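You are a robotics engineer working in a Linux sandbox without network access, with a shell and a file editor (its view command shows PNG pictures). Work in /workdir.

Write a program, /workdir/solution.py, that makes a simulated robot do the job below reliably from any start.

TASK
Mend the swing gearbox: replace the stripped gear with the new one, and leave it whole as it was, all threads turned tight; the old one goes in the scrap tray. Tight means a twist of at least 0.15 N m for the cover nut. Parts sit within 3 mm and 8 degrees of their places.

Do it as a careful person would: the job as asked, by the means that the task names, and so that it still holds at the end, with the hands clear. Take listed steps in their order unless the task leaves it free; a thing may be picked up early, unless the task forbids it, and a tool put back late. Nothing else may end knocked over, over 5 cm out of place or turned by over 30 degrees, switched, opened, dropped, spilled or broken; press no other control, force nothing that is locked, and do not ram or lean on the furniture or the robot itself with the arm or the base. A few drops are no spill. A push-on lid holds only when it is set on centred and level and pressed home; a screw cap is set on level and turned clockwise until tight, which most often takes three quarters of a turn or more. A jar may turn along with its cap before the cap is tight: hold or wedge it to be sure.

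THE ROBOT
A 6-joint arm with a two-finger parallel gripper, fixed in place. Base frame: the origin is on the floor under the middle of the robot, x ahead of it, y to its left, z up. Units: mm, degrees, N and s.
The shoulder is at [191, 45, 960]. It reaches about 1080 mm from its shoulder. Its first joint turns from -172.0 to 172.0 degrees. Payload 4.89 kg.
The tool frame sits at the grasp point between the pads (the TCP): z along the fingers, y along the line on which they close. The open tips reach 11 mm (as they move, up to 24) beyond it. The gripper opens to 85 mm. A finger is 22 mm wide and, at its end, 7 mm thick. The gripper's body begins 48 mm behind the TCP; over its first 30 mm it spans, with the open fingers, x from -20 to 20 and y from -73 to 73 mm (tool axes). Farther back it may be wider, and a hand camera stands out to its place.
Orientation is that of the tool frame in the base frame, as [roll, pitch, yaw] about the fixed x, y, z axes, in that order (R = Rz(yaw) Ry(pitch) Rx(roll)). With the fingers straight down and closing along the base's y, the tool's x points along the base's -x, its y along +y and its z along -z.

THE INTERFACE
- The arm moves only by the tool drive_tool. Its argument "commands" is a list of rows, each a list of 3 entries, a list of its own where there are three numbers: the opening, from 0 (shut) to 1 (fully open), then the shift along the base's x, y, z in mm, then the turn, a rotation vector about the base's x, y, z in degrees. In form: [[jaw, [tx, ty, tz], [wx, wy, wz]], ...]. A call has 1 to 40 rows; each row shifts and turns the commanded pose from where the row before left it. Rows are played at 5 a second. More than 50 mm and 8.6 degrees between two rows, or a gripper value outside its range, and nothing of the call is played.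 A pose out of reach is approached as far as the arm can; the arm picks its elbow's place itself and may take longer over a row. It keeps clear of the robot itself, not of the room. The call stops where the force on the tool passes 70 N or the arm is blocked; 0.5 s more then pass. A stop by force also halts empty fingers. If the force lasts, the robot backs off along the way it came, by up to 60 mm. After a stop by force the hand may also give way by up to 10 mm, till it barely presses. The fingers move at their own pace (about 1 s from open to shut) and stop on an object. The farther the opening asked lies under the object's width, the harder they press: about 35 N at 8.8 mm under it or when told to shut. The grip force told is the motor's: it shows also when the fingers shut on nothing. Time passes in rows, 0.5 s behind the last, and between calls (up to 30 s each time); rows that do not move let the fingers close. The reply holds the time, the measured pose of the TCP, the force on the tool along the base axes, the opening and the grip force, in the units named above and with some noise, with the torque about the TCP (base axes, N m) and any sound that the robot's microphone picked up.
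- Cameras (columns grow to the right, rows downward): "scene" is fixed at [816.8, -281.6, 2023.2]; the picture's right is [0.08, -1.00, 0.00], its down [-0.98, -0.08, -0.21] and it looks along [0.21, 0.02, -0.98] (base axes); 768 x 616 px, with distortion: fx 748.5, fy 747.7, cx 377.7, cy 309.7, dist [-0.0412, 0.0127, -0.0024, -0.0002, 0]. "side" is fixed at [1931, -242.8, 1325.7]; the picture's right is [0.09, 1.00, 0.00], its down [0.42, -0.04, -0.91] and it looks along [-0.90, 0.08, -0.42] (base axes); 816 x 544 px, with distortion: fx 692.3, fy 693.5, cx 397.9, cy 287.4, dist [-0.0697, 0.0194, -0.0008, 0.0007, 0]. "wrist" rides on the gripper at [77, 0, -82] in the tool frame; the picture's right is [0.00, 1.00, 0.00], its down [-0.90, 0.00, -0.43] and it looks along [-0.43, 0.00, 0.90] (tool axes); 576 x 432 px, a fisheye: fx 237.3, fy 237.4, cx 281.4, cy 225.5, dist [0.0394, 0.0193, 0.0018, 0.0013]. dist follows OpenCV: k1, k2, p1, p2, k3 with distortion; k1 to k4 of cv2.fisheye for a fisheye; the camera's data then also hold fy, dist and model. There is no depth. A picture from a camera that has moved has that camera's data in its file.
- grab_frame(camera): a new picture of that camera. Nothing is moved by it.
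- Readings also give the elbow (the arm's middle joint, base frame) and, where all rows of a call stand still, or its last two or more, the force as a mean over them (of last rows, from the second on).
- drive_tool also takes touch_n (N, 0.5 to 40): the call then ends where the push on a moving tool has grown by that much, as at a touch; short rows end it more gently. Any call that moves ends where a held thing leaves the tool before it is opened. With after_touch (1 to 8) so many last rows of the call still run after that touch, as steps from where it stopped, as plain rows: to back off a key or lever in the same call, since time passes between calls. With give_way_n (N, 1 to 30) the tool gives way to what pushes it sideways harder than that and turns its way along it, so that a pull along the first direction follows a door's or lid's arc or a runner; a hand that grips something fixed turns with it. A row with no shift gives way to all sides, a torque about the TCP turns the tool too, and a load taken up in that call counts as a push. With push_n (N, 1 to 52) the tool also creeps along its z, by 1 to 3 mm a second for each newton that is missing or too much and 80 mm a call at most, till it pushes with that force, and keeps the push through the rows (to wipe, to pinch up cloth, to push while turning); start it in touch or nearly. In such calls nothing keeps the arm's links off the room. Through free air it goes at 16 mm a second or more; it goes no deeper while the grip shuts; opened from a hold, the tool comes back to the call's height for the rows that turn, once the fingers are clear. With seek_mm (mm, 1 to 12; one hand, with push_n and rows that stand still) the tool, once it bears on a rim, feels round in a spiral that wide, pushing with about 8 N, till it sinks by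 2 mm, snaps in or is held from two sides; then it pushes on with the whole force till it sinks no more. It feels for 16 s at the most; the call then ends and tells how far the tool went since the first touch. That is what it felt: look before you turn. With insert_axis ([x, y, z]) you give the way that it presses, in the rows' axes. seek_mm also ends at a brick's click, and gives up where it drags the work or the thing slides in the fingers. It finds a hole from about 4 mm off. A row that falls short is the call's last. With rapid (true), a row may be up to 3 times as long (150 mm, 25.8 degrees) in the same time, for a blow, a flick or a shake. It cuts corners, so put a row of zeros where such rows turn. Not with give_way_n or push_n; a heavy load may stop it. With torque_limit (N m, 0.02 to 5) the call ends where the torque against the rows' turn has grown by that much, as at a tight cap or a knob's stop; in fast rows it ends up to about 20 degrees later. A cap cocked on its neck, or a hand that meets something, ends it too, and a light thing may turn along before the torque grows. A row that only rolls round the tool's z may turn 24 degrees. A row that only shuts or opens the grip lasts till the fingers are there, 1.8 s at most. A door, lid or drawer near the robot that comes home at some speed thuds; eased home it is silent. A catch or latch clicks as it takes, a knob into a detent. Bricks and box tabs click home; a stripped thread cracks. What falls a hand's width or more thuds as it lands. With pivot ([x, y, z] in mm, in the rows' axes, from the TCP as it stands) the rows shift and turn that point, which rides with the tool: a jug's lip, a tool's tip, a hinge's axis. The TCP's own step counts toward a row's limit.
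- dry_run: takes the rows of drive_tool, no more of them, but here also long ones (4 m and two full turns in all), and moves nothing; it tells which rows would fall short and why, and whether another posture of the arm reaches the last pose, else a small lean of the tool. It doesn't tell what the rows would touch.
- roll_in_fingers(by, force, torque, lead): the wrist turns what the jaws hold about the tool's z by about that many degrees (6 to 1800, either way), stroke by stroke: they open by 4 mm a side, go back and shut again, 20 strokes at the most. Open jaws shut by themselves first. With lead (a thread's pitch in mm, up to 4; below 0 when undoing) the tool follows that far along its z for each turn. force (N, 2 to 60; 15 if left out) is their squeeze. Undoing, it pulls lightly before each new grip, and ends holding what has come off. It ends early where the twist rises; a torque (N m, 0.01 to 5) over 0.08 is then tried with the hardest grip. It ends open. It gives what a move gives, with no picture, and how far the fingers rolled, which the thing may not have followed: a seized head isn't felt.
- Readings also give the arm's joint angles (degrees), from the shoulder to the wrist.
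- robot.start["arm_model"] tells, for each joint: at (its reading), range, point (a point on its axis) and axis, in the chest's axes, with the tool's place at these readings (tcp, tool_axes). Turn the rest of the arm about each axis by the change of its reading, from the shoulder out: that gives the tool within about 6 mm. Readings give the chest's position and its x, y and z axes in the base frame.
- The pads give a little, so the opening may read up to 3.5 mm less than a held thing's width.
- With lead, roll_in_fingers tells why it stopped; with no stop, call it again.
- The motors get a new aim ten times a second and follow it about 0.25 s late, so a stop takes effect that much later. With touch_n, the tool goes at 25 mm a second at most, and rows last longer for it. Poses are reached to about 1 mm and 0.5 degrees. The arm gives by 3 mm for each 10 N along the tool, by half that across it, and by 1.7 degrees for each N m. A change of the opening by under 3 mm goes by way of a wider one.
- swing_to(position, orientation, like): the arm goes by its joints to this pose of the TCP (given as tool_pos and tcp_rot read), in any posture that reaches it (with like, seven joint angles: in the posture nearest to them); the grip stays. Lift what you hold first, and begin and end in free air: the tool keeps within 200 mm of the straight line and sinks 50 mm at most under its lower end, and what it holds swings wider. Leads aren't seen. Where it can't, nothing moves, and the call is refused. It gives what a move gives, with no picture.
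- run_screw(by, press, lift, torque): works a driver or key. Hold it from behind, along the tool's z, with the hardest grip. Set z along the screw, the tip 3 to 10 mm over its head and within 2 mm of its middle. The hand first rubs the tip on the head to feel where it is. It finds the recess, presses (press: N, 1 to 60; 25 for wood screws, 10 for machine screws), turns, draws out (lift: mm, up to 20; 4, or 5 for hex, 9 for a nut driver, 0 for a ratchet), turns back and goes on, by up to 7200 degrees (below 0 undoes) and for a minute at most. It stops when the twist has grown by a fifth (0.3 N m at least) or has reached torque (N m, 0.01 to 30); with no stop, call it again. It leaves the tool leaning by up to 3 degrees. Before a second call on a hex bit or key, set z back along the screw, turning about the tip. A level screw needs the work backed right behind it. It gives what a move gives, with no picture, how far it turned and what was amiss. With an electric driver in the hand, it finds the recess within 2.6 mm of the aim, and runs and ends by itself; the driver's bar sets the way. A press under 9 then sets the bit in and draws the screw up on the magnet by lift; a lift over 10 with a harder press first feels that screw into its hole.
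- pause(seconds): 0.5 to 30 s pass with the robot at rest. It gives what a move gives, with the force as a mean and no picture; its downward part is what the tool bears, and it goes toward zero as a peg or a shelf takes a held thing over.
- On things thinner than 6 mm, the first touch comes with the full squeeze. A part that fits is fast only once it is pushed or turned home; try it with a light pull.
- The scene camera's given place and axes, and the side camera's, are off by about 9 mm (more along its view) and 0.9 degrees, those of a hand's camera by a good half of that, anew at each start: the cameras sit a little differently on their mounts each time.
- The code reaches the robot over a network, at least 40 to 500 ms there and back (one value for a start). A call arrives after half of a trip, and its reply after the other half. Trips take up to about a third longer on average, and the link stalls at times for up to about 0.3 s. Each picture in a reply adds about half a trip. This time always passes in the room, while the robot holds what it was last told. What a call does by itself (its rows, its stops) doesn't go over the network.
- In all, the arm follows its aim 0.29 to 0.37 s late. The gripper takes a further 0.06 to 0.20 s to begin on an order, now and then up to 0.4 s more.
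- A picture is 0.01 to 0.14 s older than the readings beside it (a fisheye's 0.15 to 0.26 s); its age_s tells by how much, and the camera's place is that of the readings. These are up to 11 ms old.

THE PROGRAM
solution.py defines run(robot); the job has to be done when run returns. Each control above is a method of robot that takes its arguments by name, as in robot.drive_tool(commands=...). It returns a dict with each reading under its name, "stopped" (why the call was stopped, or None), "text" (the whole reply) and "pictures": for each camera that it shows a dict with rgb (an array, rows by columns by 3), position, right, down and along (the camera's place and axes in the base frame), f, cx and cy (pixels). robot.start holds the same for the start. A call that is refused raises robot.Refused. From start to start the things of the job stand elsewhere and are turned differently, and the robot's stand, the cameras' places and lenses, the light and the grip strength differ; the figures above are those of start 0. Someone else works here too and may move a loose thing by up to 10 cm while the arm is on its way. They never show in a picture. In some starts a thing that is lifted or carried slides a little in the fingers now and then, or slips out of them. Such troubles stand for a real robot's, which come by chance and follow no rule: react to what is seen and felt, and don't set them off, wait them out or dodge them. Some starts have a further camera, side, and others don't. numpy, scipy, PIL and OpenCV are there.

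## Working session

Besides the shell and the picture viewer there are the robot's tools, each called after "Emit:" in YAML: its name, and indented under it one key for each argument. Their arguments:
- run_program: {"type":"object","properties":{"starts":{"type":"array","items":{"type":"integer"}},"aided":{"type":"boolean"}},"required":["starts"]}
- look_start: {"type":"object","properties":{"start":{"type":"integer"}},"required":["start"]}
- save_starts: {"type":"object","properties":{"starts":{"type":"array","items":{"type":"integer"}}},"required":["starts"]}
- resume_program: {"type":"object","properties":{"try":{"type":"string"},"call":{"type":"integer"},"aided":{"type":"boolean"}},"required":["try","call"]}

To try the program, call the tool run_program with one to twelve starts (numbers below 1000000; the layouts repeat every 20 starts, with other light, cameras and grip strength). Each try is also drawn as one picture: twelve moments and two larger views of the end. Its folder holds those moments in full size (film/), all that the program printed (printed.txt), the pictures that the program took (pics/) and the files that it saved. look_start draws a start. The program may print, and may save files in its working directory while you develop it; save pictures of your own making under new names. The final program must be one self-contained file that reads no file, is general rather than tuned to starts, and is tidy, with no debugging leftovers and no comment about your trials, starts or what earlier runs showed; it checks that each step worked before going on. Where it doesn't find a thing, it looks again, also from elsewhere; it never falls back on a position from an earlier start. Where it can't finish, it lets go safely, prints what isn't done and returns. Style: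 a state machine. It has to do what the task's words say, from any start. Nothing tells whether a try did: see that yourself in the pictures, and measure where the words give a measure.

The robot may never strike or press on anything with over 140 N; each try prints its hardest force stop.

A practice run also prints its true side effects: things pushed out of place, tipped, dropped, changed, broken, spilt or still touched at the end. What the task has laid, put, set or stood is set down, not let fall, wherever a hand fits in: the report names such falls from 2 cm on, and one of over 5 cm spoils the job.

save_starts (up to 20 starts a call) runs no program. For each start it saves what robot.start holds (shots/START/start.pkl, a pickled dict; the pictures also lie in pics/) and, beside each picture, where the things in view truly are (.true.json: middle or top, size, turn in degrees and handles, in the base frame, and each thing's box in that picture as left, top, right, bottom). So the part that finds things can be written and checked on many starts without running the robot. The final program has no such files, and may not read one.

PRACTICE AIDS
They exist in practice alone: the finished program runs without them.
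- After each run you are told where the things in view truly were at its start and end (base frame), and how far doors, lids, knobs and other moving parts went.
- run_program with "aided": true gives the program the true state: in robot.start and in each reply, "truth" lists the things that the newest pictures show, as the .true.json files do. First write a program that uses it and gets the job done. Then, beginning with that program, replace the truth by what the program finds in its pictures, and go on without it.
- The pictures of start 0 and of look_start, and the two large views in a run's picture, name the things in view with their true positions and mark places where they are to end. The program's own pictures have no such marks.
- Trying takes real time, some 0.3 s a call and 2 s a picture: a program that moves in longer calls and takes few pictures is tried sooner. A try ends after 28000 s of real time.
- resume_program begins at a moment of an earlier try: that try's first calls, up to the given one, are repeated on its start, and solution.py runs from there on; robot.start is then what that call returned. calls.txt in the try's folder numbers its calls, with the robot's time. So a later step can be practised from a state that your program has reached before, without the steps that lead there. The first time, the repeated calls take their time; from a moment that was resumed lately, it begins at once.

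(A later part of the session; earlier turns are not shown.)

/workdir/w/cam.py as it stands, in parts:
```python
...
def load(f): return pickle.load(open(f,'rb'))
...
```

```bash
cd /workdir; cat w/cal.py; cat w/shape.py; cat w/dims.py; cat w/mont.py
```

```text
import sys; sys.path.insert(0,'w')
from cam import *
import itertools,time
def feats(c,centre,z,res=1.0,half=260):
    g=np.arange(-half,half,res); u,v=np.meshgrid(g,-g)
    q=c.proj(np.stack([u+centre[0],v+centre[1],0*u+z],-1)).astype(np.float32)
    im=cv2.remap(cv2.cvtColor(c.rgb,cv2.COLOR_RGB2GRAY),q[...,0],q[...,1],cv2.INTER_CUBIC)
    ok=(np.linalg.norm(q-c.c,axis=-1)<250)&(q[...,1]>6)&(q[...,1]<285)
    kp,d=cv2.SIFT_create(1500,contrastThreshold=0.012).detectAndCompute(im,ok.astype(np.uint8))
    xy=np.array([k.pt for k in kp]); P=np.c_[centre[0]-half+xy[:,0]*res,centre[1]+half-xy[:,1]*res,np.full(len(xy),z)]
    d_=(P-c.p)@c.R; d_/=np.linalg.norm(d_,axis=1)[:,None]
    return P[:,:2],d_,d,np.array([k.size for k in kp])
def calib(C,centre,z,verbose=False,F=None):
    F=F or [feats(c,centre,z) for c in C]; M=[]
    for i,j in itertools.combinations(range(len(C)),2):
        if np.linalg.norm(C[i].p0-C[j].p0)<25: continue
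        for m,n in cv2.BFMatcher().knnMatch(F[i][2],F[j][2],k=2):
            a,b=m.queryIdx,m.trainIdx
            if m.distance<0.75*n.distance and np.linalg.norm(F[i][0][a]-F[j][0][b])<70 and F[i][3][a]<12: M.append((i,j,*F[i][1][a],*F[j][1][b]))
    M=np.array(M); I=M[:,0].astype(int); J=M[:,1].astype(int)
    R0=np.array([c.R0 for c in C]); p0=np.array([c.p0 for c in C])
    def geo(m):
        R=R0@Rot.from_rotvec(m[3:],degrees=True).as_matrix(); p=p0+R0@m[:3]
        return np.einsum('nij,nj->ni',R[I],M[:,2:5]),np.einsum('nij,nj->ni',R[J],M[:,5:8]),p[I],p[J]
    def res(m):
        d1,d2,p1,p2=geo(m); b=p2-p1; n1=np.cross(b,d1); n2=np.cross(b,d2)
        return 237*(n1*d2).sum(1)/np.sqrt((n1**2).sum(1)+(n2**2).sum(1))
    x=np.zeros(6)
    for fs in (4,1.2,0.4): r=least_squares(res,x,loss='cauchy',f_scale=fs); x=r.x
    good=abs(r.fun)<0.6
    d1,d2,p1,p2=geo(x); n=np.cross(d1,d2); t=(np.cross(p2-p1,d2)*n).sum(1)/(n*n).sum(1); X=p1+d1*t[:,None]
    zz=X[good&(np.linalg.norm(n,axis=1)>.25),2]
    h,e=np.histogram(zz,np.arange(700,900,1.)); h=np.convolve(h,[1,2,1],'same'); zt=e[h.argmax()]+.5; zt=np.median(zz[abs(zz-zt)<2.5])
    cov=np.linalg.inv(r.jac.T@r.jac)*0.3**2
    if verbose: print(x,'n',len(M),good.sum(),'med',np.median(abs(r.fun)).round(2),'table',zt.round(2),'sd',np.sqrt(np.diag(cov)))
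    return x,zt,F
if __name__=='__main__':
    out={}
    for st in (0,3,9,10,11,13,17,18):
        S=[load(f) for f in sorted(glob.glob(f'runs/012_start{st}/snap_v*.pkl'))]; C=[Cam(s['pic']) for s in S]
        K=np.array(S[0]['truth']['gearbox cover']['centre']); t=time.time()
        print(st); x,zt,F=calib(C,K,765,True); out[st]=x
        for sub in ([0,2,3,4,7,8],[1,5,6,7,9,10]): calib([C[i] for i in sub],K,765,True,[F[i] for i in sub])
        print(time.time()-t)
    pickle.dump(out,open('w/mounts.pkl','wb'))
import sys; sys.path.insert(0,'w')
from cam import *
from scipy.ndimage import map_coordinates
class Shape:
    """A part as drums (r, z0, z1) on its z axis, boxes (lo, hi) and the mouths of holes (x, r, z, facing)."""
    def __init__(self, drums=(), boxes=(), holes=(), gap=1.5):
        self.drums, self.holes, self.gap = drums, holes, gap
        self.boxes = [np.array(b, float) for b in boxes]
    def hides(self, points, eye):
        way = eye - points
        way = way / np.linalg.norm(way, axis=1)[:, None] + 1e-9
        hidden = np.zeros(len(points), bool)
        for lo, hi in self.boxes:
            a, b = (lo + .15 - points) / way, (hi - .15 - points) / way
            hidden |= np.minimum(a, b).max(1).clip(0) < np.maximum(a, b).min(1)
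        aa = (way[:, :2] ** 2).sum(1); bb = (way * points)[:, :2].sum(1) / aa
        for r, z0, z1 in self.drums:
            root = np.sqrt((bb * bb - ((points[:, :2] ** 2).sum(1) - (r - .1) ** 2) / aa).clip(0))
            a, b = (z0 + .05 - points[:, 2]) / way[:, 2], (z1 - .05 - points[:, 2]) / way[:, 2]
            hidden |= np.maximum(np.minimum(a, b), -bb - root).clip(0) < np.minimum(np.maximum(a, b), -bb + root)
        return hidden
    def edges(self, eye):
        P, T = [], []
        def ring(x, r, z):
            a = np.linspace(0, 2 * np.pi, max(16, int(6.3 * r / self.gap)), endpoint=False)
            P.append(np.c_[x + r * np.cos(a), r * np.sin(a), 0 * a + z]); T.append(np.c_[-np.sin(a), np.cos(a), 0 * a])
        def line(a, b):
            a, b = np.array(a), np.array(b); n = max(1, int(np.linalg.norm(b - a) / self.gap))
            P.append(a + (np.arange(n)[:, None] + .5) / n * (b - a)); T.append(np.tile((b - a) / np.linalg.norm(b - a), (n, 1)))
        for r, z0, z1 in self.drums:
            ring(0, r, z0); ring(0, r, z1)
            if np.hypot(*eye[:2]) > r:
                for side in (-1, 1):
                    a = np.arctan2(eye[1], eye[0]) + side * np.arccos(r / np.hypot(*eye[:2]))
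                    line([r * np.cos(a), r * np.sin(a), z0], [r * np.cos(a), r * np.sin(a), z1])
        for x, r, z, facing in self.holes:
            if (eye[2] - z) * facing > 0: ring(x, r, z)
        for box in self.boxes:
            for i in np.ndindex(2, 2, 2):
                for k in range(3):
                    if not i[k]:
                        j = list(i); j[k] = 1
                        line(box[i, range(3)], box[j, range(3)])
        P, T = np.vstack(P), np.vstack(T)
        seen = ~self.hides(P, eye)
        return P[seen], T[seen]
def overlay(c,items,centre,h=60,sc=5):
    q0=np.round(c.proj(centre)).astype(int)-h
    im=cv2.warpAffine(c.rgb,np.array([[sc,0,-q0[0]*sc],[0,sc,-q0[1]*sc]],float),(2*h*sc,2*h*sc),flags=cv2.INTER_CUBIC)
    im=(255*(im/255.)**.7).astype(np.uint8)
    for sh,R,t in items:
        P,T=sh.edges(R.T@(c.p-t))
        for q in (c.proj(P@R.T+t)-q0)*sc: cv2.circle(im,tuple(np.round(q*4).astype(int)),4,(0,255,0),-1,cv2.LINE_AA,2)
    return im
def mont(ims,cols,out='w/m.png'):
    ims=list(ims)
    while len(ims)%cols: ims.append(ims[0]*0)
    cv2.imwrite(out,np.vstack([np.hstack(ims[i:i+cols]) for i in range(0,len(ims),cols)])[...,::-1])
def seek_edges(c, q, n, reach):
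    """Offsets along n of the clearest colour step near each pixel q, and its strength."""
    s = np.arange(-reach - 1, reach + 1.01, .5)
    xy = (q[:, None] + s[None, :, None] * n[:, None]).astype(np.float32)
    if not hasattr(c,'soft'): c.soft=cv2.GaussianBlur(c.rgb.astype(np.float32),(0,0),.7)
    v = cv2.remap(c.soft, xy[..., 0], xy[..., 1], cv2.INTER_CUBIC)
    g = np.linalg.norm(v[:, 2:] - v[:, :-2], axis=2); s = s[1:-1]
    a, b, d = g[:, :-2], g[:, 1:-1], g[:, 2:]
    peak = np.where((b >= a) & (b > d), np.sqrt(b) * np.exp(-.5 * (s[1:-1] / reach) ** 2), 0)
    k = peak.argmax(1); i = np.arange(len(q))
    a, b, d = a[i, k], b[i, k], d[i, k]
    return s[1:-1][k] + .25 * (a - d) / np.minimum(a - 2 * b + d, -1e-6), np.where(peak[i, k] > 0, b, 0)
from shape import *
Mo=load('w/mounts.pkl'); m=Mo[0]
c=lambda r,n:Cam(load(f'runs/{r}_start0/snap_{n}.pkl')['pic'],m)
def fitdims(make,d0,groups,prior=.3):
    # groups: list of (cams, t0, R); free xy per group, one common dz
    d=np.array(d0,float); X=np.zeros((len(groups),4))
    for it,reach in enumerate([3,3,2,2,1.5,1.5,1.5]):
        rows=[];rhs=[];wts=[]
        for gi,(cams,t0,R0,extra) in enumerate(groups):
            t=t0+X[gi,:3]; R=Rot.from_euler('z',X[gi,3],degrees=True).as_matrix()@R0
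            for cam in cams:
                eye=R.T@(cam.p-t); P,T=make(d).edges(eye); Pw=P@R.T+t
                ok=np.ones(len(P),bool)
                if extra is not None: ok&=~extra[0].hides((Pw-extra[1])@R,R.T@(cam.p-extra[1]))
                q=cam.proj(Pw); ok&=~((q[:,1]>250)&(abs(abs(q[:,0]-281)-90)<cam.fw))
                P,T,Pw,q=P[ok],T[ok],Pw[ok],q[ok]
                tt=cam.proj(Pw+.1*T@R.T)-q; n=np.c_[-tt[:,1],tt[:,0]]/np.linalg.norm(tt,axis=1)[:,None]
                off,g=seek_edges(cam,q,n,reach)
                J=np.zeros((len(P),len(d)+4*len(groups)))
                for k in range(len(d)):
                    d2=d.copy(); d2[k]+=.02; P2,T2=make(d2).edges(eye)
                    j=np.linalg.norm(P[:,None]-P2[None],axis=2).argmin(1); dp=P2[j]-P
                    dp-=T*(dp*T).sum(1)[:,None]; dp[np.linalg.norm(dp,axis=1)>.05]=0
                    J[:,k]=((cam.proj(Pw+dp@R.T)-q)*n).sum(1)/.02
                for k in range(3): J[:,len(d)+4*gi+k]=((cam.proj(Pw+.02*np.eye(3)[k])-q)*n).sum(1)/.02
                J[:,len(d)+4*gi+3]=((cam.proj(Pw+np.cross([0,0,np.radians(.02)],Pw-t))-q)*n).sum(1)/.02
                rows.append(J); rhs.append(off); wts.append(np.minimum(g/15,1)/(1+(off/(reach/2))**2))
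        J=np.vstack(rows); b=np.concatenate(rhs); w=np.concatenate(wts)
        lam=np.r_[np.full(len(d),prior),np.tile([.01,.01,300,.5],len(groups))]
        cur=np.r_[d-d0,X.ravel()]
        x=np.linalg.solve((J*w[:,None]).T@J+np.diag(lam),(J*w[:,None]).T@b-lam*cur)
        d+=x[:len(d)]; X+=x[len(d):].reshape(-1,4)
    print('dims',d,'rms',np.sqrt((w*b*b).sum()/w.sum()).round(2)); 
    for g,x in zip(groups,X): print('   ',G(g[1]+x[:3]),x[3].round(2))
    return d
def cs(r,names,fw=35):
    o=[c(r,n) for n in names]
    for k in o: k.fw=fw
    return o
V=cs('012',[f'v{i:02d}' for i in range(2,10)])+cs('002',[f'b{i}' for i in range(9)])
dz=np.array([0,0,-.8])
cover=lambda d:Shape(boxes=[[(d[0],-d[2],0),(d[1],d[3],d[4])]])
knobS=Shape([(8,7,18),(10,18,30)])
d=fitdims(cover,[-26,58,29,29,17],[(V,W((0,0,820))+dz,A,(knobS,W((0,0,837))))])
cov=(cover(d),W((0,0,820))+dz)
I6=cs('006',[f'i{i}' for i in range(6)]); I7=cs('007',[f'i{i}' for i in range(4)])
knob=lambda d:Shape([(d[0],d[1],d[2]),(d[3],d[2],d[4])],holes=[(0,d[5],d[6],1)])
fitdims(knob,[8,0,12,10,21.5,8.5,23],[(V+cs('003',['k0','k1'],0),W((0,0,844))+dz,A,None),(cs('007',['s4','s5','i1','i2'],0)+I6[2:5:2],W((-48.8,-98.9,760))+dz,A,None)])
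fitdims(knob,[7.5,0,16,12,25.5,3.2,26],[(V,W((69.5,0,824))+dz,A,cov),(cs('007',['s5','i0','i1','i2'],0)+cs('006',['c0','c1','c5','i0','i1','i4','i5'],0),W((.7,-100.3,760))+dz,A,None)])
gear=lambda d:Shape([(d[0],0,d[1]),(d[2],d[1],d[3])],holes=[(0,d[4],d[3],1)])
fitdims(gear,[21.5,5,7,29,3.3],[(cs('012',['v00','v02','v03'],0)+cs('007',['s4','s5'],0)+cs('008',['g0'],0),W((-120.2,-113.5,760))+dz,A,None),(cs('007',['g0','g1'],0),W((27.6,0,804))+dz,A,None),(cs('007',['g5','i0'],0),W((161.9,-14,764))+dz,A,None)])
spin=lambda d:Shape([(7,0,d[0]),(d[1],d[0],d[2]),(d[3],d[2],d[4]),(d[5],d[4],d[6])])
fitdims(spin,[8,13.5,14,7,26,4.5,50],[(I6,W((0,0,804))+dz,A,None),(cs('007',['s4','s5','i2'],0),W((-60.8,-144.8,760))+dz,A,None)])
cov2=lambda d:Shape(boxes=[[(d[0],-d[2],0),(d[1],d[2],d[3])],[(d[1],-d[5],0),(d[4],d[5],d[6])]],holes=[(0,d[7],d[3],1),(d[8],d[9],d[6],1)])
fitdims(cov2,[-26,58,29,17,79,9,4,5.5,69.5,3.7],[(cs('006',['c6','i3','i4'],0)+cs('007',['g5','i2','i3'],0),W((60.7,-110.9,760))+dz,A,None)])
hous=lambda d:Shape(boxes=[[(d[0],-d[2],d[3]),(d[1],d[2],d[4])],[(d[1],-d[6],d[7]),(d[5],d[6],d[8])]])
fitdims(hous,[-24,56,26.4,801,824.5,82,11,810,820],[(I6+I7,W((0,0,0))+dz,A,None)])
import sys,pickle,glob,numpy as np,cv2
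# usage: mont.py out cols scale crop(x0,y0,x1,y1) files...
out,cols,sc=sys.argv[1],int(sys.argv[2]),float(sys.argv[3]); x0,y0,x1,y1=map(int,sys.argv[4].split(','))
ims=[]
for f in sys.argv[5:]:
    im=pickle.load(open(f,'rb'))['pic']['rgb'][...,::-1] if f.endswith('pkl') else cv2.imread(f)
    im=cv2.resize(np.ascontiguousarray(im[y0:y1,x0:x1]),None,fx=sc,fy=sc,interpolation=cv2.INTER_CUBIC)
    cv2.putText(im,f.split('/')[-1][:-4].replace('snap_',''),(4,16),0,0.55,(0,255,255),1)
    ims.append(im)
while len(ims)%cols: ims.append(ims[0]*0)
cv2.imwrite(out,np.vstack([np.hstack(ims[i:i+cols]) for i in range(0,len(ims),cols)]))
```

```bash
cd /workdir; time python3 w/dims.py; cat w/e11.py; ls runs runs/00[3-9]_start0 runs/01[01]_start0 | head -220 | tr '\n' ' '
```

```text
dims [-26.05  58.05  28.92  28.92  16.42] rms 0.31
    [  0.16   0.25 819.1 ] -0.15
dims [ 7.77 -0.52 13.03  9.94 20.65  8.7  23.14] rms 0.43
    [ -0.23   0.16 843.22] 0.0
    [-49.56 -98.17 759.18] 0.0
dims [ 6.83 -0.14 15.9  11.55 25.67  3.17 25.7 ] rms 0.37
    [ 69.26   0.02 823.2 ] -0.0
    [ -0.03 -99.67 759.2 ] -0.0
dims [21.38  5.24  6.79 28.23  3.36] rms 0.44
    [-120.41 -114.03  759.19] -0.0
    [ 27.86   0.08 803.2 ] 0.0
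    [161.99 -13.86 763.18] -0.0
dims [ 7.85 14.01 14.6   7.7  28.64  4.37 49.91] rms 0.5
    [ -0.39   0.24 803.21] -0.0
    [ -61.2  -144.27  759.2 ] 0.0
dims [-25.28  58.59  28.82  16.65  79.45   9.6    3.92   4.96  69.62   3.56] rms 0.28
    [  60.3  -110.38  759.19] 0.24
dims [-22.99  55.85  26.4  800.09 823.57  81.13   9.7  807.94 819.  ] rms 0.35
    [-0.26  0.21 -0.8 ] -0.15
def run(robot):
    a=Arm(robot); t=a.truth['swing knob']; a.frame(t['centre'],a.truth['gearbox cover']['yaw'])
    def pose(h,rx=0,ry=0): return down(a.yaw+h)@Rot.from_euler('xy',[rx,ry],degrees=True).as_matrix()
    views=[(180,0,0,(20,-30,1000)),(270,0,0,(20,-30,990)),(270,0,0,(20,10,915)),(225,0,20,(20,0,915)),(180,20,0,(30,0,915)),(180,0,0,(30,0,900)),(180,-20,0,(30,0,915)),
           (135,0,-20,(20,0,925)),(90,0,0,(20,0,915)),(0,0,0,(10,0,915)),(90,0,0,(20,-60,990))]
    for i,(h,rx,ry,p) in enumerate(views):
        a.move(a.W(*p),pose(h,rx,ry),hold=2); a.log(f'v{i}'); a.snap(f'v{i:02d}')
    for n in ('gearbox leaflet','wire brush','insulating tape','scrap tray','new gear'): a.tr(n)
    H=pose(180)
    a.move(a.W(30,0,900),H,hold=2)
    if int(robot.start['tool_pos'][0])==338:
        for i,d in enumerate([(0,0,0),(0,0,0),(.5,0,0),(.5,0,0),(-.5,0,0),(0,.5,0),(0,-.5,0),(0,0,-2),(0,0,-2),(0,0,2),(0,0,10),(0,0,-10),(5,0,0),(-5,0,0)]):
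            a.drive([[1,list(d),[0,0,0]]]+[[1,[0,0,0],[0,0,0]]]*2); print(d,a.p,a.last['tcp_rot']); a.snap(f'w{i:02d}')
runs: 002_start0 003_start0 004_start0 005_start0 006_start0 007_start0 008_start0 009_start0 010_start0 011_start0 012_start0 012_start10 012_start11 012_start13 012_start17 012_start18 012_start3 012_start9  runs/003_start0: calls.txt film film.png pics printed.txt snap_k0.pkl snap_k1.pkl snap_k2.pkl snap_k3.pkl snap_k4.pkl solution.py  runs/004_start0: calls.txt film film.png pics printed.txt snap_n0.pkl snap_n1.pkl snap_n2.pkl snap_n3.pkl snap_p0.pkl solution.py  runs/005_start0: calls.txt film film.png pics printed.txt snap_n0.pkl snap_n1.pkl snap_n4.pkl solution.py  runs/006_start0: calls.txt film film.png pics printed.txt snap_c0.pkl snap_c1.pkl snap_c2.pkl snap_c3.pkl snap_c4.pkl snap_c5.pkl snap_c6.pkl snap_i0.pkl snap_i1.pkl snap_i2.pkl snap_i3.pkl snap_i4.pkl snap_i5.pkl snap_n5.pkl snap_p0.pkl solution.py  runs/007_start0: calls.txt film film.png pics printed.txt snap_g0.pkl snap_g1.pkl snap_g2.pkl snap_g3.pkl snap_g4.pkl snap_g5.pkl snap_i0.pkl snap_i1.pkl snap_i2.pkl snap_i3.pkl snap_s0.pkl snap_s1.pkl snap_s2.pkl snap_s3.pkl snap_s4.pkl snap_s5.pkl solution.py  runs/008_start0: calls.txt film film.png pics printed.txt snap_g0.pkl snap_g1.pkl snap_g2.pkl snap_g3.pkl snap_g4.pkl snap_g5.pkl snap_s0.pkl snap_s1.pkl solution.py  runs/009_start0: calls.txt film film.png pics printed.txt snap_c0.pkl snap_c1.pkl snap_c2.pkl snap_s0.pkl snap_s1.pkl solution.py  runs/010_start0: calls.txt film film.png pics printed.txt snap_c0.pkl snap_n0.pkl snap_n1.pkl snap_n2.pkl snap_n3.pkl snap_n4.pkl snap_r0.pkl snap_r1.pkl snap_r2.pkl solution.py  runs/011_start0: calls.txt film film.png pics printed.txt snap_k0.pkl snap_k1.pkl snap_k2.pkl snap_k3.pkl snap_k4.pkl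 snap_k5.pkl snap_n.pkl solution.py 
real	0m31.173s
user	0m32.967s
sys	0m0.719s
```

View /workdir/start0/pics/000_scene.png

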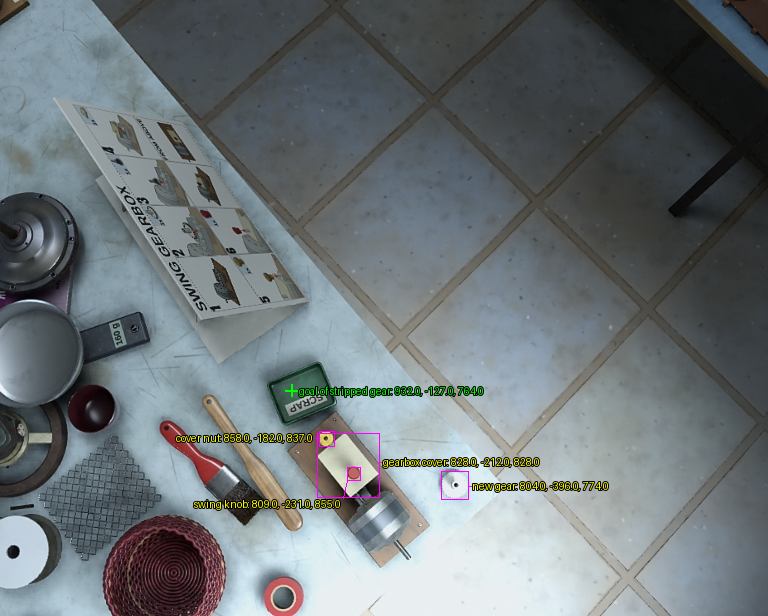

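```bash
cd /workdir; python3 w/mont.py w/m.png 3 0.9 0,0,576,432 runs/012_start0/snap_v00.pkl runs/012_start0/snap_v02.pkl runs/012_start0/snap_v05.pkl runs/006_start0/snap_i0.pkl runs/006_start0/snap_i3.pkl runs/007_start0/snap_i2.pkl runs/008_start0/snap_g1.pkl runs/009_start0/snap_c0.pkl runs/011_start0/snap_k0.pkl; cat w/e10.py | head -60
```

```text
def run(robot):
    a=Arm(robot); a.frame([808.6,-230.6],45)
    H=down(a.yaw+180)
    # own strokes: what torque does the nut hold?
    a.move(a.W(69.5,0,862),down(a.yaw+270)); a.grip(0); a.log('grip')
    for i in range(6):
        a.drive([[0,[0,0,0],[0,0,-1.5]]]+[[0,[0,0,0],[0,0,0]]]*3); a.log('twist')
        if abs(a.last['wrist_torque'][2])>0.27: break
    a.grip(40); a.move(a.p+[0,0,40]); a.snap('n'); a.tr('cover nut')
    n=a.W(-49.3,-98.5,0)
    a.move(n+[0,0,900],H,jaw=.5); a.fine(n+[0,0,787],H); a.grip(0); a.log('grip'); a.snap('k0')
    a.move(n+[0,0,900],H); a.move(a.W(0,0,900),H); a.snap('k1'); a.tr('swing knob')
    for du,dv in [(0,0),(1.2,0),(0,-2)]:
        a.fine(a.W(du,dv,886),H); a.log(f'above {du} {dv}')
        a.move(a.W(du,dv,872),H,step=1,touch_n=2); a.log('touch'); 
        if (du,dv)==(0,0): a.snap('k2'); a.tr('swing knob')
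        if dv==0: a.move(a.p+[0,0,886-a.p[2]],H,step=10); a.log('back')
    a.drive([[0,[0,0,0],[0,0,0]]]*3,push_n=8,seek_mm=4); a.log('seek'); a.snap('k3'); a.tr('swing knob')
    for i in range(6):
        a.drive([[0,[0,0,-1]  ,[0,0,0]]]+[[0,[0,0,0],[0,0,0]]]*2); a.log('push')
        if a.last['force'][2]>25: break
    a.snap('k4'); a.tr('swing knob','clutch spindle')
    a.grip(40); a.move(a.p+[0,0,40]); a.snap('k5'); a.tr('swing knob','clutch spindle')
```

View /workdir/w/m.png

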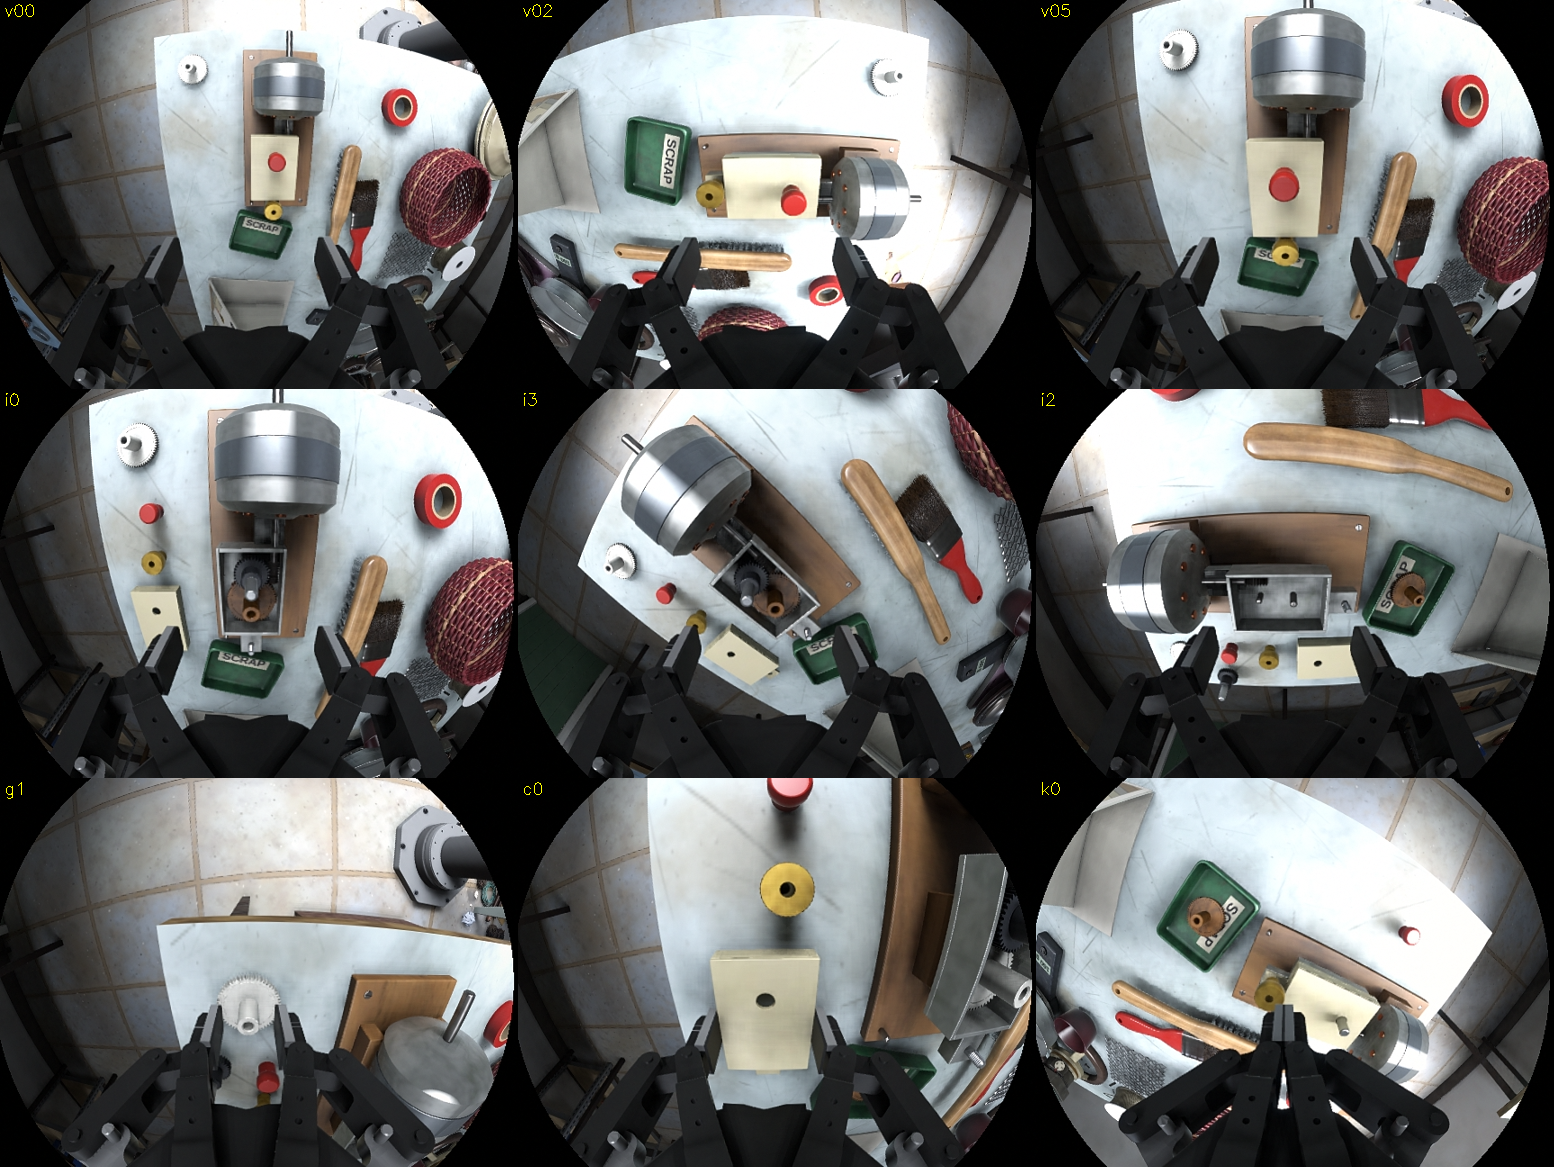

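```bash
cd /workdir; python3 - <<'E'
import pickle,json,numpy as np
s=pickle.load(open('shots/13/start.pkl','rb'))
print({k:v for k,v in s.items() if k not in('pictures','text')})
d=pickle.load(open('runs/009_start0/snap_c0.pkl','rb'))
for k,v in d['truth'].items(): print(v)
print({k:v for k,v in d['pic'].items() if k!='rgb'})
E
cat runs/011_start0/printed.txt | cut -c1-260 | head -40; cat w/e9.py | head -40
```

```text
{'stopped': None, 'time': 0.0, 'tool_pos': [447.9, -429.8, 1112.5], 'tcp_rot': [180.0, 0.0, -180.0], 'force': [-0.7, -0.2, -0.1], 'wrist_torque': [-0.01, -0.01, 0.0], 'opening': 85.5, 'grasp_force': 0.1, 'joint angles': [-61.3, 9.7, 0.0, 83.8, 93.6, 90.0, -61.3], 'elbow': [100.3, -59.2, 1379.0], 'chest position': [-0.1, -0.2, 960.0], 'chest axes': [[1.0, 0.0002, 0.0], [-0.0002, 1.0, 0.0], [0.0, 0.0, 1.0]], 'arm_model': {'at': [-61.31, 9.74, 0.0, 83.83, 93.57, 90.0, -61.32], 'range': [[-170.0, 170.0], [-95.0, 112.0], [0.0, 0.0], [2.0, 164.0], [-66.0, 273.0], [-170.0, 170.0], [-175.0, 175.0]], 'point': [[60.0, 0.0, 0.0], [181.1, 66.2, 0.0], [181.1, 66.2, 0.0], [100.7, -59.7, 418.9], [288.5, -403.0, 394.4], [399.9, -342.0, 394.4], [447.9, -429.7, 294.4]], 'axis': [[0.0, 0.0, 1.0], [0.8772, 0.48, 0.0], [0.0, 0.0, 0.0], [0.8772, 0.48, 0.0], [-0.8772, -0.48, 0.0], [-0.48, 0.8772, 0.0001], [0.0, 0.0001, -1.0]], 'slides': [False, False, False, False, False, False, False], 'tcp': [447.9, -429.7, 152.4], 'tool_axes': [[-1.0, -0.0002, 0.0], [-0.0002, 1.0, 0.0001], [0.0, 0.0001, -1.0]]}}
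{'name': 'new gear', 'centre': [828.0, -211.0, 818.0], 'size': [43.0, 43.0, 29.0], 'yaw': -159.0, 'tilt': 0, 'foot_top_z': [804.0, 833.0]}
{'name': 'clutch spindle', 'centre': [809.0, -231.0, 829.0], 'size': [27.0, 27.0, 51.0], 'yaw': 46.0, 'tilt': 0, 'foot_top_z': [804.0, 855.0]}
{'name': 'gearbox cover', 'centre': [949.0, -247.0, 768.0], 'size': [105.0, 58.0, 17.0], 'yaw': 45.0, 'tilt': 0, 'foot_top_z': [760.0, 777.0]}
{'name': 'cover nut', 'centre': [880.0, -301.0, 773.0], 'size': [24.0, 24.0, 26.0], 'yaw': 42.0, 'tilt': 0, 'foot_top_z': [760.0, 786.0]}
{'name': 'swing knob', 'centre': [843.0, -335.0, 771.0], 'size': [20.0, 20.0, 23.0], 'yaw': 45.0, 'tilt': 0, 'foot_top_z': [760.0, 783.0]}
{'name': 'stripped gear', 'centre': [933.0, -126.0, 778.0], 'size': [43.0, 43.0, 29.0], 'yaw': 45.0, 'tilt': 0, 'foot_top_z': [764.0, 793.0]}
{'name': 'scrap', 'top': [932.0, -127.0, 764.0], 'size': [94.0, 74.0], 'yaw': 118.0}
{'name': 'wire brush', 'centre': [810.0, -60.0, 780.0], 'size': [266.0, 30.0, 40.0], 'yaw': -138.0, 'tilt': 0, 'foot_top_z': [760.0, 800.0], 'handles': [[866.0, -9.0, 793.0]]}
{'name': 'scrap tray', 'centre': [932.0, -127.0, 771.0], 'size': [100.0, 80.0, 22.0], 'yaw': 118.0, 'tilt': 0, 'foot_top_z': [760.0, 782.0]}
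{'name': 'insulating tape', 'centre': [601.0, -134.0, 769.0], 'size': [62.0, 62.0, 19.0], 'yaw': -135.0, 'tilt': 0, 'foot_top_z': [760.0, 779.0]}
{'name': 'paint brush', 'centre': [792.0, 14.0, 768.0], 'size': [220.0, 51.0, 17.0], 'yaw': -127.0, 'tilt': 0, 'foot_top_z': [760.0, 776.0], 'handles': [[831.0, 66.0, 767.0]]}
{'name': 'woven basket', 'centre': [620.0, 52.0, 809.0], 'size': [186.0, 186.0, 98.0], 'yaw': -135.0, 'tilt': 0, 'foot_top_z': [760.0, 858.0]}
{'name': 'steel mesh', 'centre': [728.0, 191.0, 762.0], 'size': [145.0, 170.0, 4.0], 'yaw': -135.0, 'tilt': 0, 'foot_top_z': [760.0, 764.0]}
{'name': 'gearbox leaflet', 'centre': [1192.0, 89.0, 892.0], 'size': [420.0, 193.0, 265.0], 'yaw': 41.0, 'tilt': 0, 'foot_top_z': [760.0, 1025.0]}
{'name': 'tare key', 'centre': [1017.0, 174.0, 781.0], 'handles': [[1017.0, 174.0, 783.0]], 'moves': 'slides', 'axis': [0.0, 0.0, -1.0], 'now': -0.0, 'shut_open': [0.0, 2.0]}
{'position': array([ 888.4, -306. ,  867.8]), 'right': array([-0.7016,  0.7125, -0.001 ]), 'down': array([0.6428, 0.6335, 0.4307]), 'along': array([ 0.3075,  0.3015, -0.9025]), 'f': 237.3, 'cx': 281.4, 'cy': 225.5, 'fy': 237.4, 'dist': array([0.0394, 0.0193, 0.0018, 0.0013]), 'model': 'fisheye', 'age_s': 0.178}
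grip t 819.0 p [ 69.5   0.1 861.8] rot [-179.9, 0.0, -17.6] F [0.5, 2.8, -0.4] T [0.0, -0.09, 0.06] op 23.4 34.8 ['mean force: [0.32, 0.96, 0.1]']
twist t 820.6 p [ 69.4  -0.  861.7] rot [-179.5, 0.0, -17.8] F [2.9, 6.3, -0.7] T [-0.07, 0.05, -0.03] op 23.4 34.8 ['mean force: [2.53, 5.7, 0.41]']
twist t 822.3 p [ 69.4  -0.  861.7] rot [-179.4, 0.0, -17.8] F [2.9, 6.9, 0.5] T [0.13, -0.06, -0.03] op 23.4 35.0 ['mean force: [2.85, 5.83, 0.26]']
twist t 824.0 p [ 69.2  -0.1 861.6] rot [-179.1, 0.0, -18.0] F [4.9, 9.9, -1.0] T [0.02, -0.05, 0.07] op 23.4 34.4 ['mean force: [4.67, 10.0, -0.3]']
twist t 825.7 p [ 69.3  -0.  861.6] rot [-178.9, -0.1, -18.1] F [4.7, 9.6, 0.6] T [0.06, -0.13, 0.02] op 23.4 35.0 ['mean force: [4.91, 9.61, -0.14]']
twist t 827.4 p [ 69.    0.  861.5] rot [-178.4, -0.2, -18.4] F [7.4, 14.5, 0.3] T [0.08, -0.13, 0.02] op 23.9 34.4 ['mean force: [7.32, 13.98, -0.06]']
twist t 829.1 p [ 69.    0.  861.5] rot [-178.3, -0.2, -18.4] F [7.8, 13.5, 0.4] T [0.14, -0.07, 0.06] op 23.9 34.8 ['mean force: [7.24, 13.8, 0.14]']
   truth cover nut [ 69.3  -0.6 837. ] [24.0, 24.0, 26.0] yaw -92.0 tilt 0 [824.0, 850.0]
grip t 841.1 p [ 58.5  -8.4 899.3] rot [-178.5, -0.1, -19.1] F [-0.2, 0.7, 0.1] T [-0.02, -0.02, 0.02] op 0.1 28.5 ['mean force: [-0.13, -0.14, 0.12]']
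   truth swing knob [-49.5 -98.1 771. ] [20.0, 20.0, 23.0] yaw 0.0 tilt 0 [760.0, 783.0]
above 0 0 t 848.3 p [ 53.  -10.2 899. ] rot [-177.9, -0.2, -19.5] F [-0.4, -0.7, -0.3] T [-0.04, 0.02, 0.0] op 0.1 28.4 ['out of reach, approached as far as the arm can: row 1 (row 1: joint 6 at its end (1 is at the shoulder); short']
touch t 862.2 p [-31.4 -25.5 890.3] rot [-167.4, -0.2, -28.8] F [-0.3, 0.4, 0.0] T [0.0, -0.03, -0.02] op 0.1 28.0 []
   truth swing knob [-49.5 -98.1 771. ] [20.0, 20.0, 23.0] yaw 0.0 tilt 0 [760.0, 783.0]
back t 863.6 p [-31.7 -26.2 890.2] rot [-167.5, -0.2, -29.2] F [0.4, 0.2, 0.8] T [0.03, 0.01, 0.01] op 0.1 28.0 ['out of reach, approached as far as the arm can: row 1 (row 1: joint 6 at its end (1 is at the shoulder); short']
above 1.2 0 t 868.0 p [-34.  -25.4 890.4] rot [-167.0, 0.1, -29.2] F [-0.4, 0.1, -0.2] T [0.0, -0.02, -0.02] op 0.1 28.2 ['out of reach, approached as far as the arm can: row 1 (row 1: joint 6 at its end (1 is at the shoulder); short']
touch t 879.4 p [-70.6 -26.  885.5] rot [-162.1, 2.5, -33.6] F [-0.4, -0.4, 0.2] T [-0.02, -0.03, 0.0] op 0.1 27.8 []
back t 880.5 p [-71.9 -26.2 885.7] rot [-162.1, 2.5, -33.6] F [0.1, 0.0, -0.9] T [-0.01, 0.0, -0.01] op 0.1 28.2 ['out of reach, approached as far as the arm can: row 1 (row 1: joint 6 at its end (1 is at the shoulder); short']
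above 0 -2 t 884.8 p [-73.4 -26.3 885.5] rot [-161.7, 2.9, -34.1] F [0.2, 0.9, -0.5] T [0.02, -0.03, -0.02] op 0.1 28.1 ['out of reach, approached as far as the arm can: row 1 (row 1: joint 6 at its end (1 is at the shoulder); short']
touch t 887.4 p [-76.7 -26.  885.5] rot [-161.3, 3.2, -34.6] F [-0.6, -1.1, -0.1] T [0.02, 0.0, 0.02] op 0.1 27.9 ['out of reach, approached as far as the arm can: row 2 (row 2: joint 6 at its end (1 is at the shoulder); short']
seek t 897.3 p [-64.2 -34.1 855. ] rot [-161.2, 2.2, -33.7] F [1.6, -1.4, 0.7] T [-0.04, -0.01, -0.02] op 0.1 28.1 ['mean force: [1.86, -3.3, 5.68]', 'out of reach, approached as far as the arm can: row 3 (row 3: joint 6 at its end (1 is at the shoulder); shor
   truth swing knob [-49.5 -98.1 771. ] [20.0, 20.0, 23.0] yaw 0.0 tilt 0 [760.0, 783.0]
push t 899.1 p [-64.9 -33.7 855.5] rot [-161.1, 2.1, -33.8] F [2.0, -1.1, 1.7] T [0.02, 0.0, -0.04] op 0.1 27.9 ['mean force: [2.42, -0.74, 1.57]']
push t 900.6 p [-65.1 -33.9 855.1] rot [-161.1, 2.2, -33.7] F [0.9, -1.8, 2.1] T [-0.05, -0.03, -0.01] op 0.1 28.0 ['mean force: [0.74, -0.81, 1.88]']
push t 902.1 p [-65.  -34.3 854.7] rot [-161.2, 2.1, -33.7] F [1.4, -2.6, 3.5] T [-0.01, 0.01, 0.01] op 0.1 28.3 ['mean force: [1.54, -2.31, 3.62]']
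push t 903.6 p [-64.8 -34.4 853.6] rot [-161.1, 2.0, -33.8] F [2.9, -1.7, 3.8] T [-0.03, -0.06, 0.0] op 0.1 28.0 ['mean force: [2.25, -2.53, 3.87]']
push t 905.1 p [-64.8 -34.4 853.4] rot [-161.1, 2.0, -33.8] F [3.2, -2.4, 5.4] T [-0.01, -0.07, -0.03] op 0.1 28.2 ['mean force: [3.66, -2.54, 5.04]']
push t 906.6 p [-64.9 -35.1 852.6] rot [-161.1, 1.9, -33.8] F [3.5, -2.9, 5.4] T [0.03, -0.08, 0.0] op 0.1 27.8 ['mean force: [3.82, -2.57, 6.17]']
   truth swing knob [-49.5 -98.1 771. ] [20.0, 20.0, 23.0] yaw 0.0 tilt 0 [760.0, 783.0]
   truth clutch spindle [ -0.7   0.1 829. ] [27.0, 27.0, 51.0] yaw 1.0 tilt 0 [804.0, 855.0]
   truth swing knob [-49.5 -98.1 771. ] [20.0, 20.0, 23.0] yaw 0.0 tilt 0 [760.0, 783.0]
   truth clutch spindle [ -0.7   0.1 829. ] [27.0, 27.0, 51.0] yaw 1.0 tilt 0 [804.0, 855.0]
def run(robot):
    a=Arm(robot); a.frame([808.6,-230.6],45); a.jaw=0
    H=down(a.yaw+180)
    a.grip(85); a.log('open'); a.move(a.p+[0,0,50],H); a.snap('c0'); a.tr('gearbox cover')
    n=a.W(0.7,-100.3,0)
    a.move(n+[0,0,900],H,jaw=.5); a.fine(n+[0,0,797],H); a.grip(0); a.log('grip'); a.snap('n0')
    a.move(n+[0,0,900],H); a.move(a.W(69.5,0,900),H); a.snap('n1'); a.tr('cover nut')
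    for du,dv in [(0,0),(1.2,0),(0,-2)]:
        a.fine(a.W(69.5+du,dv,874),H); a.log(f'above {du} {dv}')
        a.move(a.W(69.5+du,dv,860),H,step=1,touch_n=3); a.log('touch'); 
        if (du,dv)==(0,0): a.snap('n2'); a.tr('cover nut')
        if dv==0: a.move(a.p+[0,0,874-a.p[2]],H,step=10)
    a.drive([[0,[0,0,0],[0,0,0]]]*3,push_n=8,seek_mm=4); print(a.last['text']); a.log('seek'); a.snap('n3'); a.tr('cover nut')
    for i in range(2):
        a.drive([[0,[0,0,0],[0,0,-20]]]*3,push_n=5,torque_limit=0.15); a.log('turn'); a.snap('n4'); a.tr('cover nut')
    for i in range(4):
        a.take(robot.roll_in_fingers(by=1800,force=25,lead=1,torque=0.25)); a.log('roll'); a.snap(f'r{i}'); a.tr('cover nut')
        if a.last['stopped']: break
    print(a.last['text'])
```

```bash
cd /workdir; python3 - <<'E'
import pickle,json,numpy as np,glob
for i in range(20):
    s=pickle.load(open(f'shots/{i}/start.pkl','rb')); print(i,s['chest position'],s['arm_model']['point'][0],s['tool_pos'],list(s['pictures']))
for f in sorted(glob.glob('runs/0*_start0/snap_*.pkl')):
    d=pickle.load(open(f,'rb'))
    if 3<d['opening']<62: print(f[5:],d['opening'],d['p'][2],end=' | ')
E
python3 w/mont.py w/m.png 4 2.6 205,190,355,340 runs/003_start0/snap_k2.pkl runs/003_start0/snap_k3.pkl runs/010_start0/snap_n1.pkl runs/010_start0/snap_n2.pkl runs/007_start0/snap_s2.pkl runs/007_start0/snap_s3.pkl runs/007_start0/snap_g3.pkl runs/008_start0/snap_g3.pkl runs/008_start0/snap_g2.pkl runs/009_start0/snap_c1.pkl runs/006_start0/snap_c3.pkl runs/008_start0/snap_s1.pkl
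```

```text
0 [-0.1, 0.2, 959.9] [60.0, 0.0, 0.0] [338.8, -399.9, 1099.5] ['scene', 'wrist', 'side']
1 [0.0, 0.1, 960.0] [60.0, 0.0, 0.0] [576.9, -215.7, 1124.1] ['scene', 'wrist', 'side']
2 [-0.2, 0.0, 960.0] [60.0, 0.0, 0.0] [209.1, 417.3, 1087.0] ['scene', 'wrist', 'side']
3 [-0.0, -0.1, 960.0] [60.0, 0.0, 0.0] [128.1, -492.8, 1060.3] ['scene', 'wrist', 'side']
4 [-0.0, 0.0, 960.0] [60.0, 0.0, 0.0] [550.9, 107.1, 1076.6] ['scene', 'wrist', 'side']
5 [-0.0, -0.0, 960.0] [60.0, 0.0, 0.0] [546.6, 65.4, 1089.1] ['scene', 'wrist', 'side']
6 [0.0, -0.2, 960.3] [60.0, 0.0, 0.0] [538.5, -155.6, 1116.8] ['scene', 'wrist', 'side']
7 [0.0, 0.1, 960.1] [60.0, 0.0, 0.0] [346.9, -260.0, 1110.6] ['scene', 'wrist', 'side']
8 [0.2, 0.1, 959.9] [60.0, 0.0, 0.0] [150.3, 540.2, 1086.9] ['scene', 'wrist', 'side']
9 [-0.1, -0.1, 959.8] [60.0, 0.0, 0.0] [560.2, 18.8, 1090.8] ['scene', 'wrist', 'side']
10 [0.1, 0.0, 960.0] [60.0, 0.0, 0.0] [560.0, -24.0, 1065.9] ['scene', 'wrist', 'side']
11 [0.1, 0.1, 960.1] [60.0, 0.0, 0.0] [497.1, -109.0, 1077.9] ['scene', 'wrist', 'side']
12 [0.1, -0.1, 960.0] [60.0, 0.0, 0.0] [202.5, 539.6, 1062.2] ['scene', 'wrist', 'side']
13 [-0.1, -0.2, 960.0] [60.0, 0.0, 0.0] [447.9, -429.8, 1112.5] ['scene', 'wrist', 'side']
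14 [0.0, -0.2, 960.0] [60.0, 0.0, 0.0] [382.8, 286.9, 1050.9] ['scene', 'wrist', 'side']
15 [0.2, -0.2, 960.0] [60.0, 0.0, 0.0] [557.8, 192.7, 1131.5] ['scene', 'wrist', 'side']
16 [0.2, 0.1, 960.0] [60.0, 0.0, 0.0] [323.5, -392.0, 1147.4] ['scene', 'wrist', 'side']
17 [0.1, -0.2, 960.0] [60.0, 0.0, 0.0] [529.9, -340.5, 1093.8] ['scene', 'wrist', 'side']
18 [-0.1, 0.1, 960.0] [60.0, 0.0, 0.0] [426.6, -436.8, 1065.8] ['scene', 'wrist', 'side']
19 [-0.1, 0.0, 960.1] [60.0, 0.0, 0.0] [626.6, 109.1, 1109.4] ['scene', 'wrist', 'side']
003_start0/snap_k0.pkl 42.8 899.7 | 003_start0/snap_k1.pkl 42.8 871.4 | 003_start0/snap_k2.pkl 19.5 871.6 | 003_start0/snap_k3.pkl 19.5 887.5 | 003_start0/snap_k4.pkl 19.5 921.2 | 004_start0/snap_n0.pkl 42.5 899.4 | 004_start0/snap_n1.pkl 42.5 862.8 | 004_start0/snap_n2.pkl 35.7 864.0 | 004_start0/snap_n3.pkl 35.7 865.5 | 004_start0/snap_p0.pkl 40.2 900.2 | 005_start0/snap_n0.pkl 35.5 867.6 | 005_start0/snap_n1.pkl 23.9 874.5 | 005_start0/snap_n4.pkl 23.9 900.0 | 006_start0/snap_c3.pkl 57.9 846.5 | 006_start0/snap_c4.pkl 57.9 898.6 | 006_start0/snap_c5.pkl 57.9 793.7 | 006_start0/snap_n5.pkl 23.5 899.7 | 006_start0/snap_p0.pkl 40.3 899.4 | 007_start0/snap_g0.pkl 29.6 898.6 | 007_start0/snap_g1.pkl 29.6 844.9 | 007_start0/snap_g2.pkl 14.2 844.9 | 007_start0/snap_g3.pkl 14.2 886.2 | 007_start0/snap_g4.pkl 14.2 814.9 | 007_start0/snap_g5.pkl 30.3 898.5 | 007_start0/snap_s0.pkl 29.5 859.6 | 007_start0/snap_s1.pkl 9.0 859.8 | 007_start0/snap_s2.pkl 9.0 900.4 | 007_start0/snap_s3.pkl 9.0 820.1 | 007_start0/snap_s4.pkl 30.5 879.3 | 008_start0/snap_g0.pkl 33.9 840.5 | 008_start0/snap_g1.pkl 33.9 800.3 | 008_start0/snap_g2.pkl 13.3 800.7 | 008_start0/snap_g3.pkl 13.2 861.0 | 008_start0/snap_g4.pkl 13.2 844.6 | 008_start0/snap_g5.pkl 29.9 898.8 | 008_start0/snap_s0.pkl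 8.7 816.2 | 008_start0/snap_s1.pkl 8.7 860.6 | 009_start0/snap_c0.pkl 58.1 787.0 | 009_start0/snap_c1.pkl 58.1 859.9 | 009_start0/snap_c2.pkl 58.1 847.2 | 009_start0/snap_s0.pkl 8.8 860.8 | 009_start0/snap_s1.pkl 30.6 900.4 | 010_start0/snap_n0.pkl 23.7 796.6 | 010_start0/snap_n1.pkl 23.7 903.4 | 010_start0/snap_n2.pkl 23.7 866.5 | 010_start0/snap_n3.pkl 23.7 865.8 | 010_start0/snap_n4.pkl 23.7 865.3 | 010_start0/snap_r0.pkl 34.6 862.3 | 010_start0/snap_r1.pkl 34.6 860.6 | 010_start0/snap_r2.pkl 34.6 860.5 | 011_start0/snap_k5.pkl 40.0 889.5 | 011_start0/snap_n.pkl 40.4 901.1 | 
```

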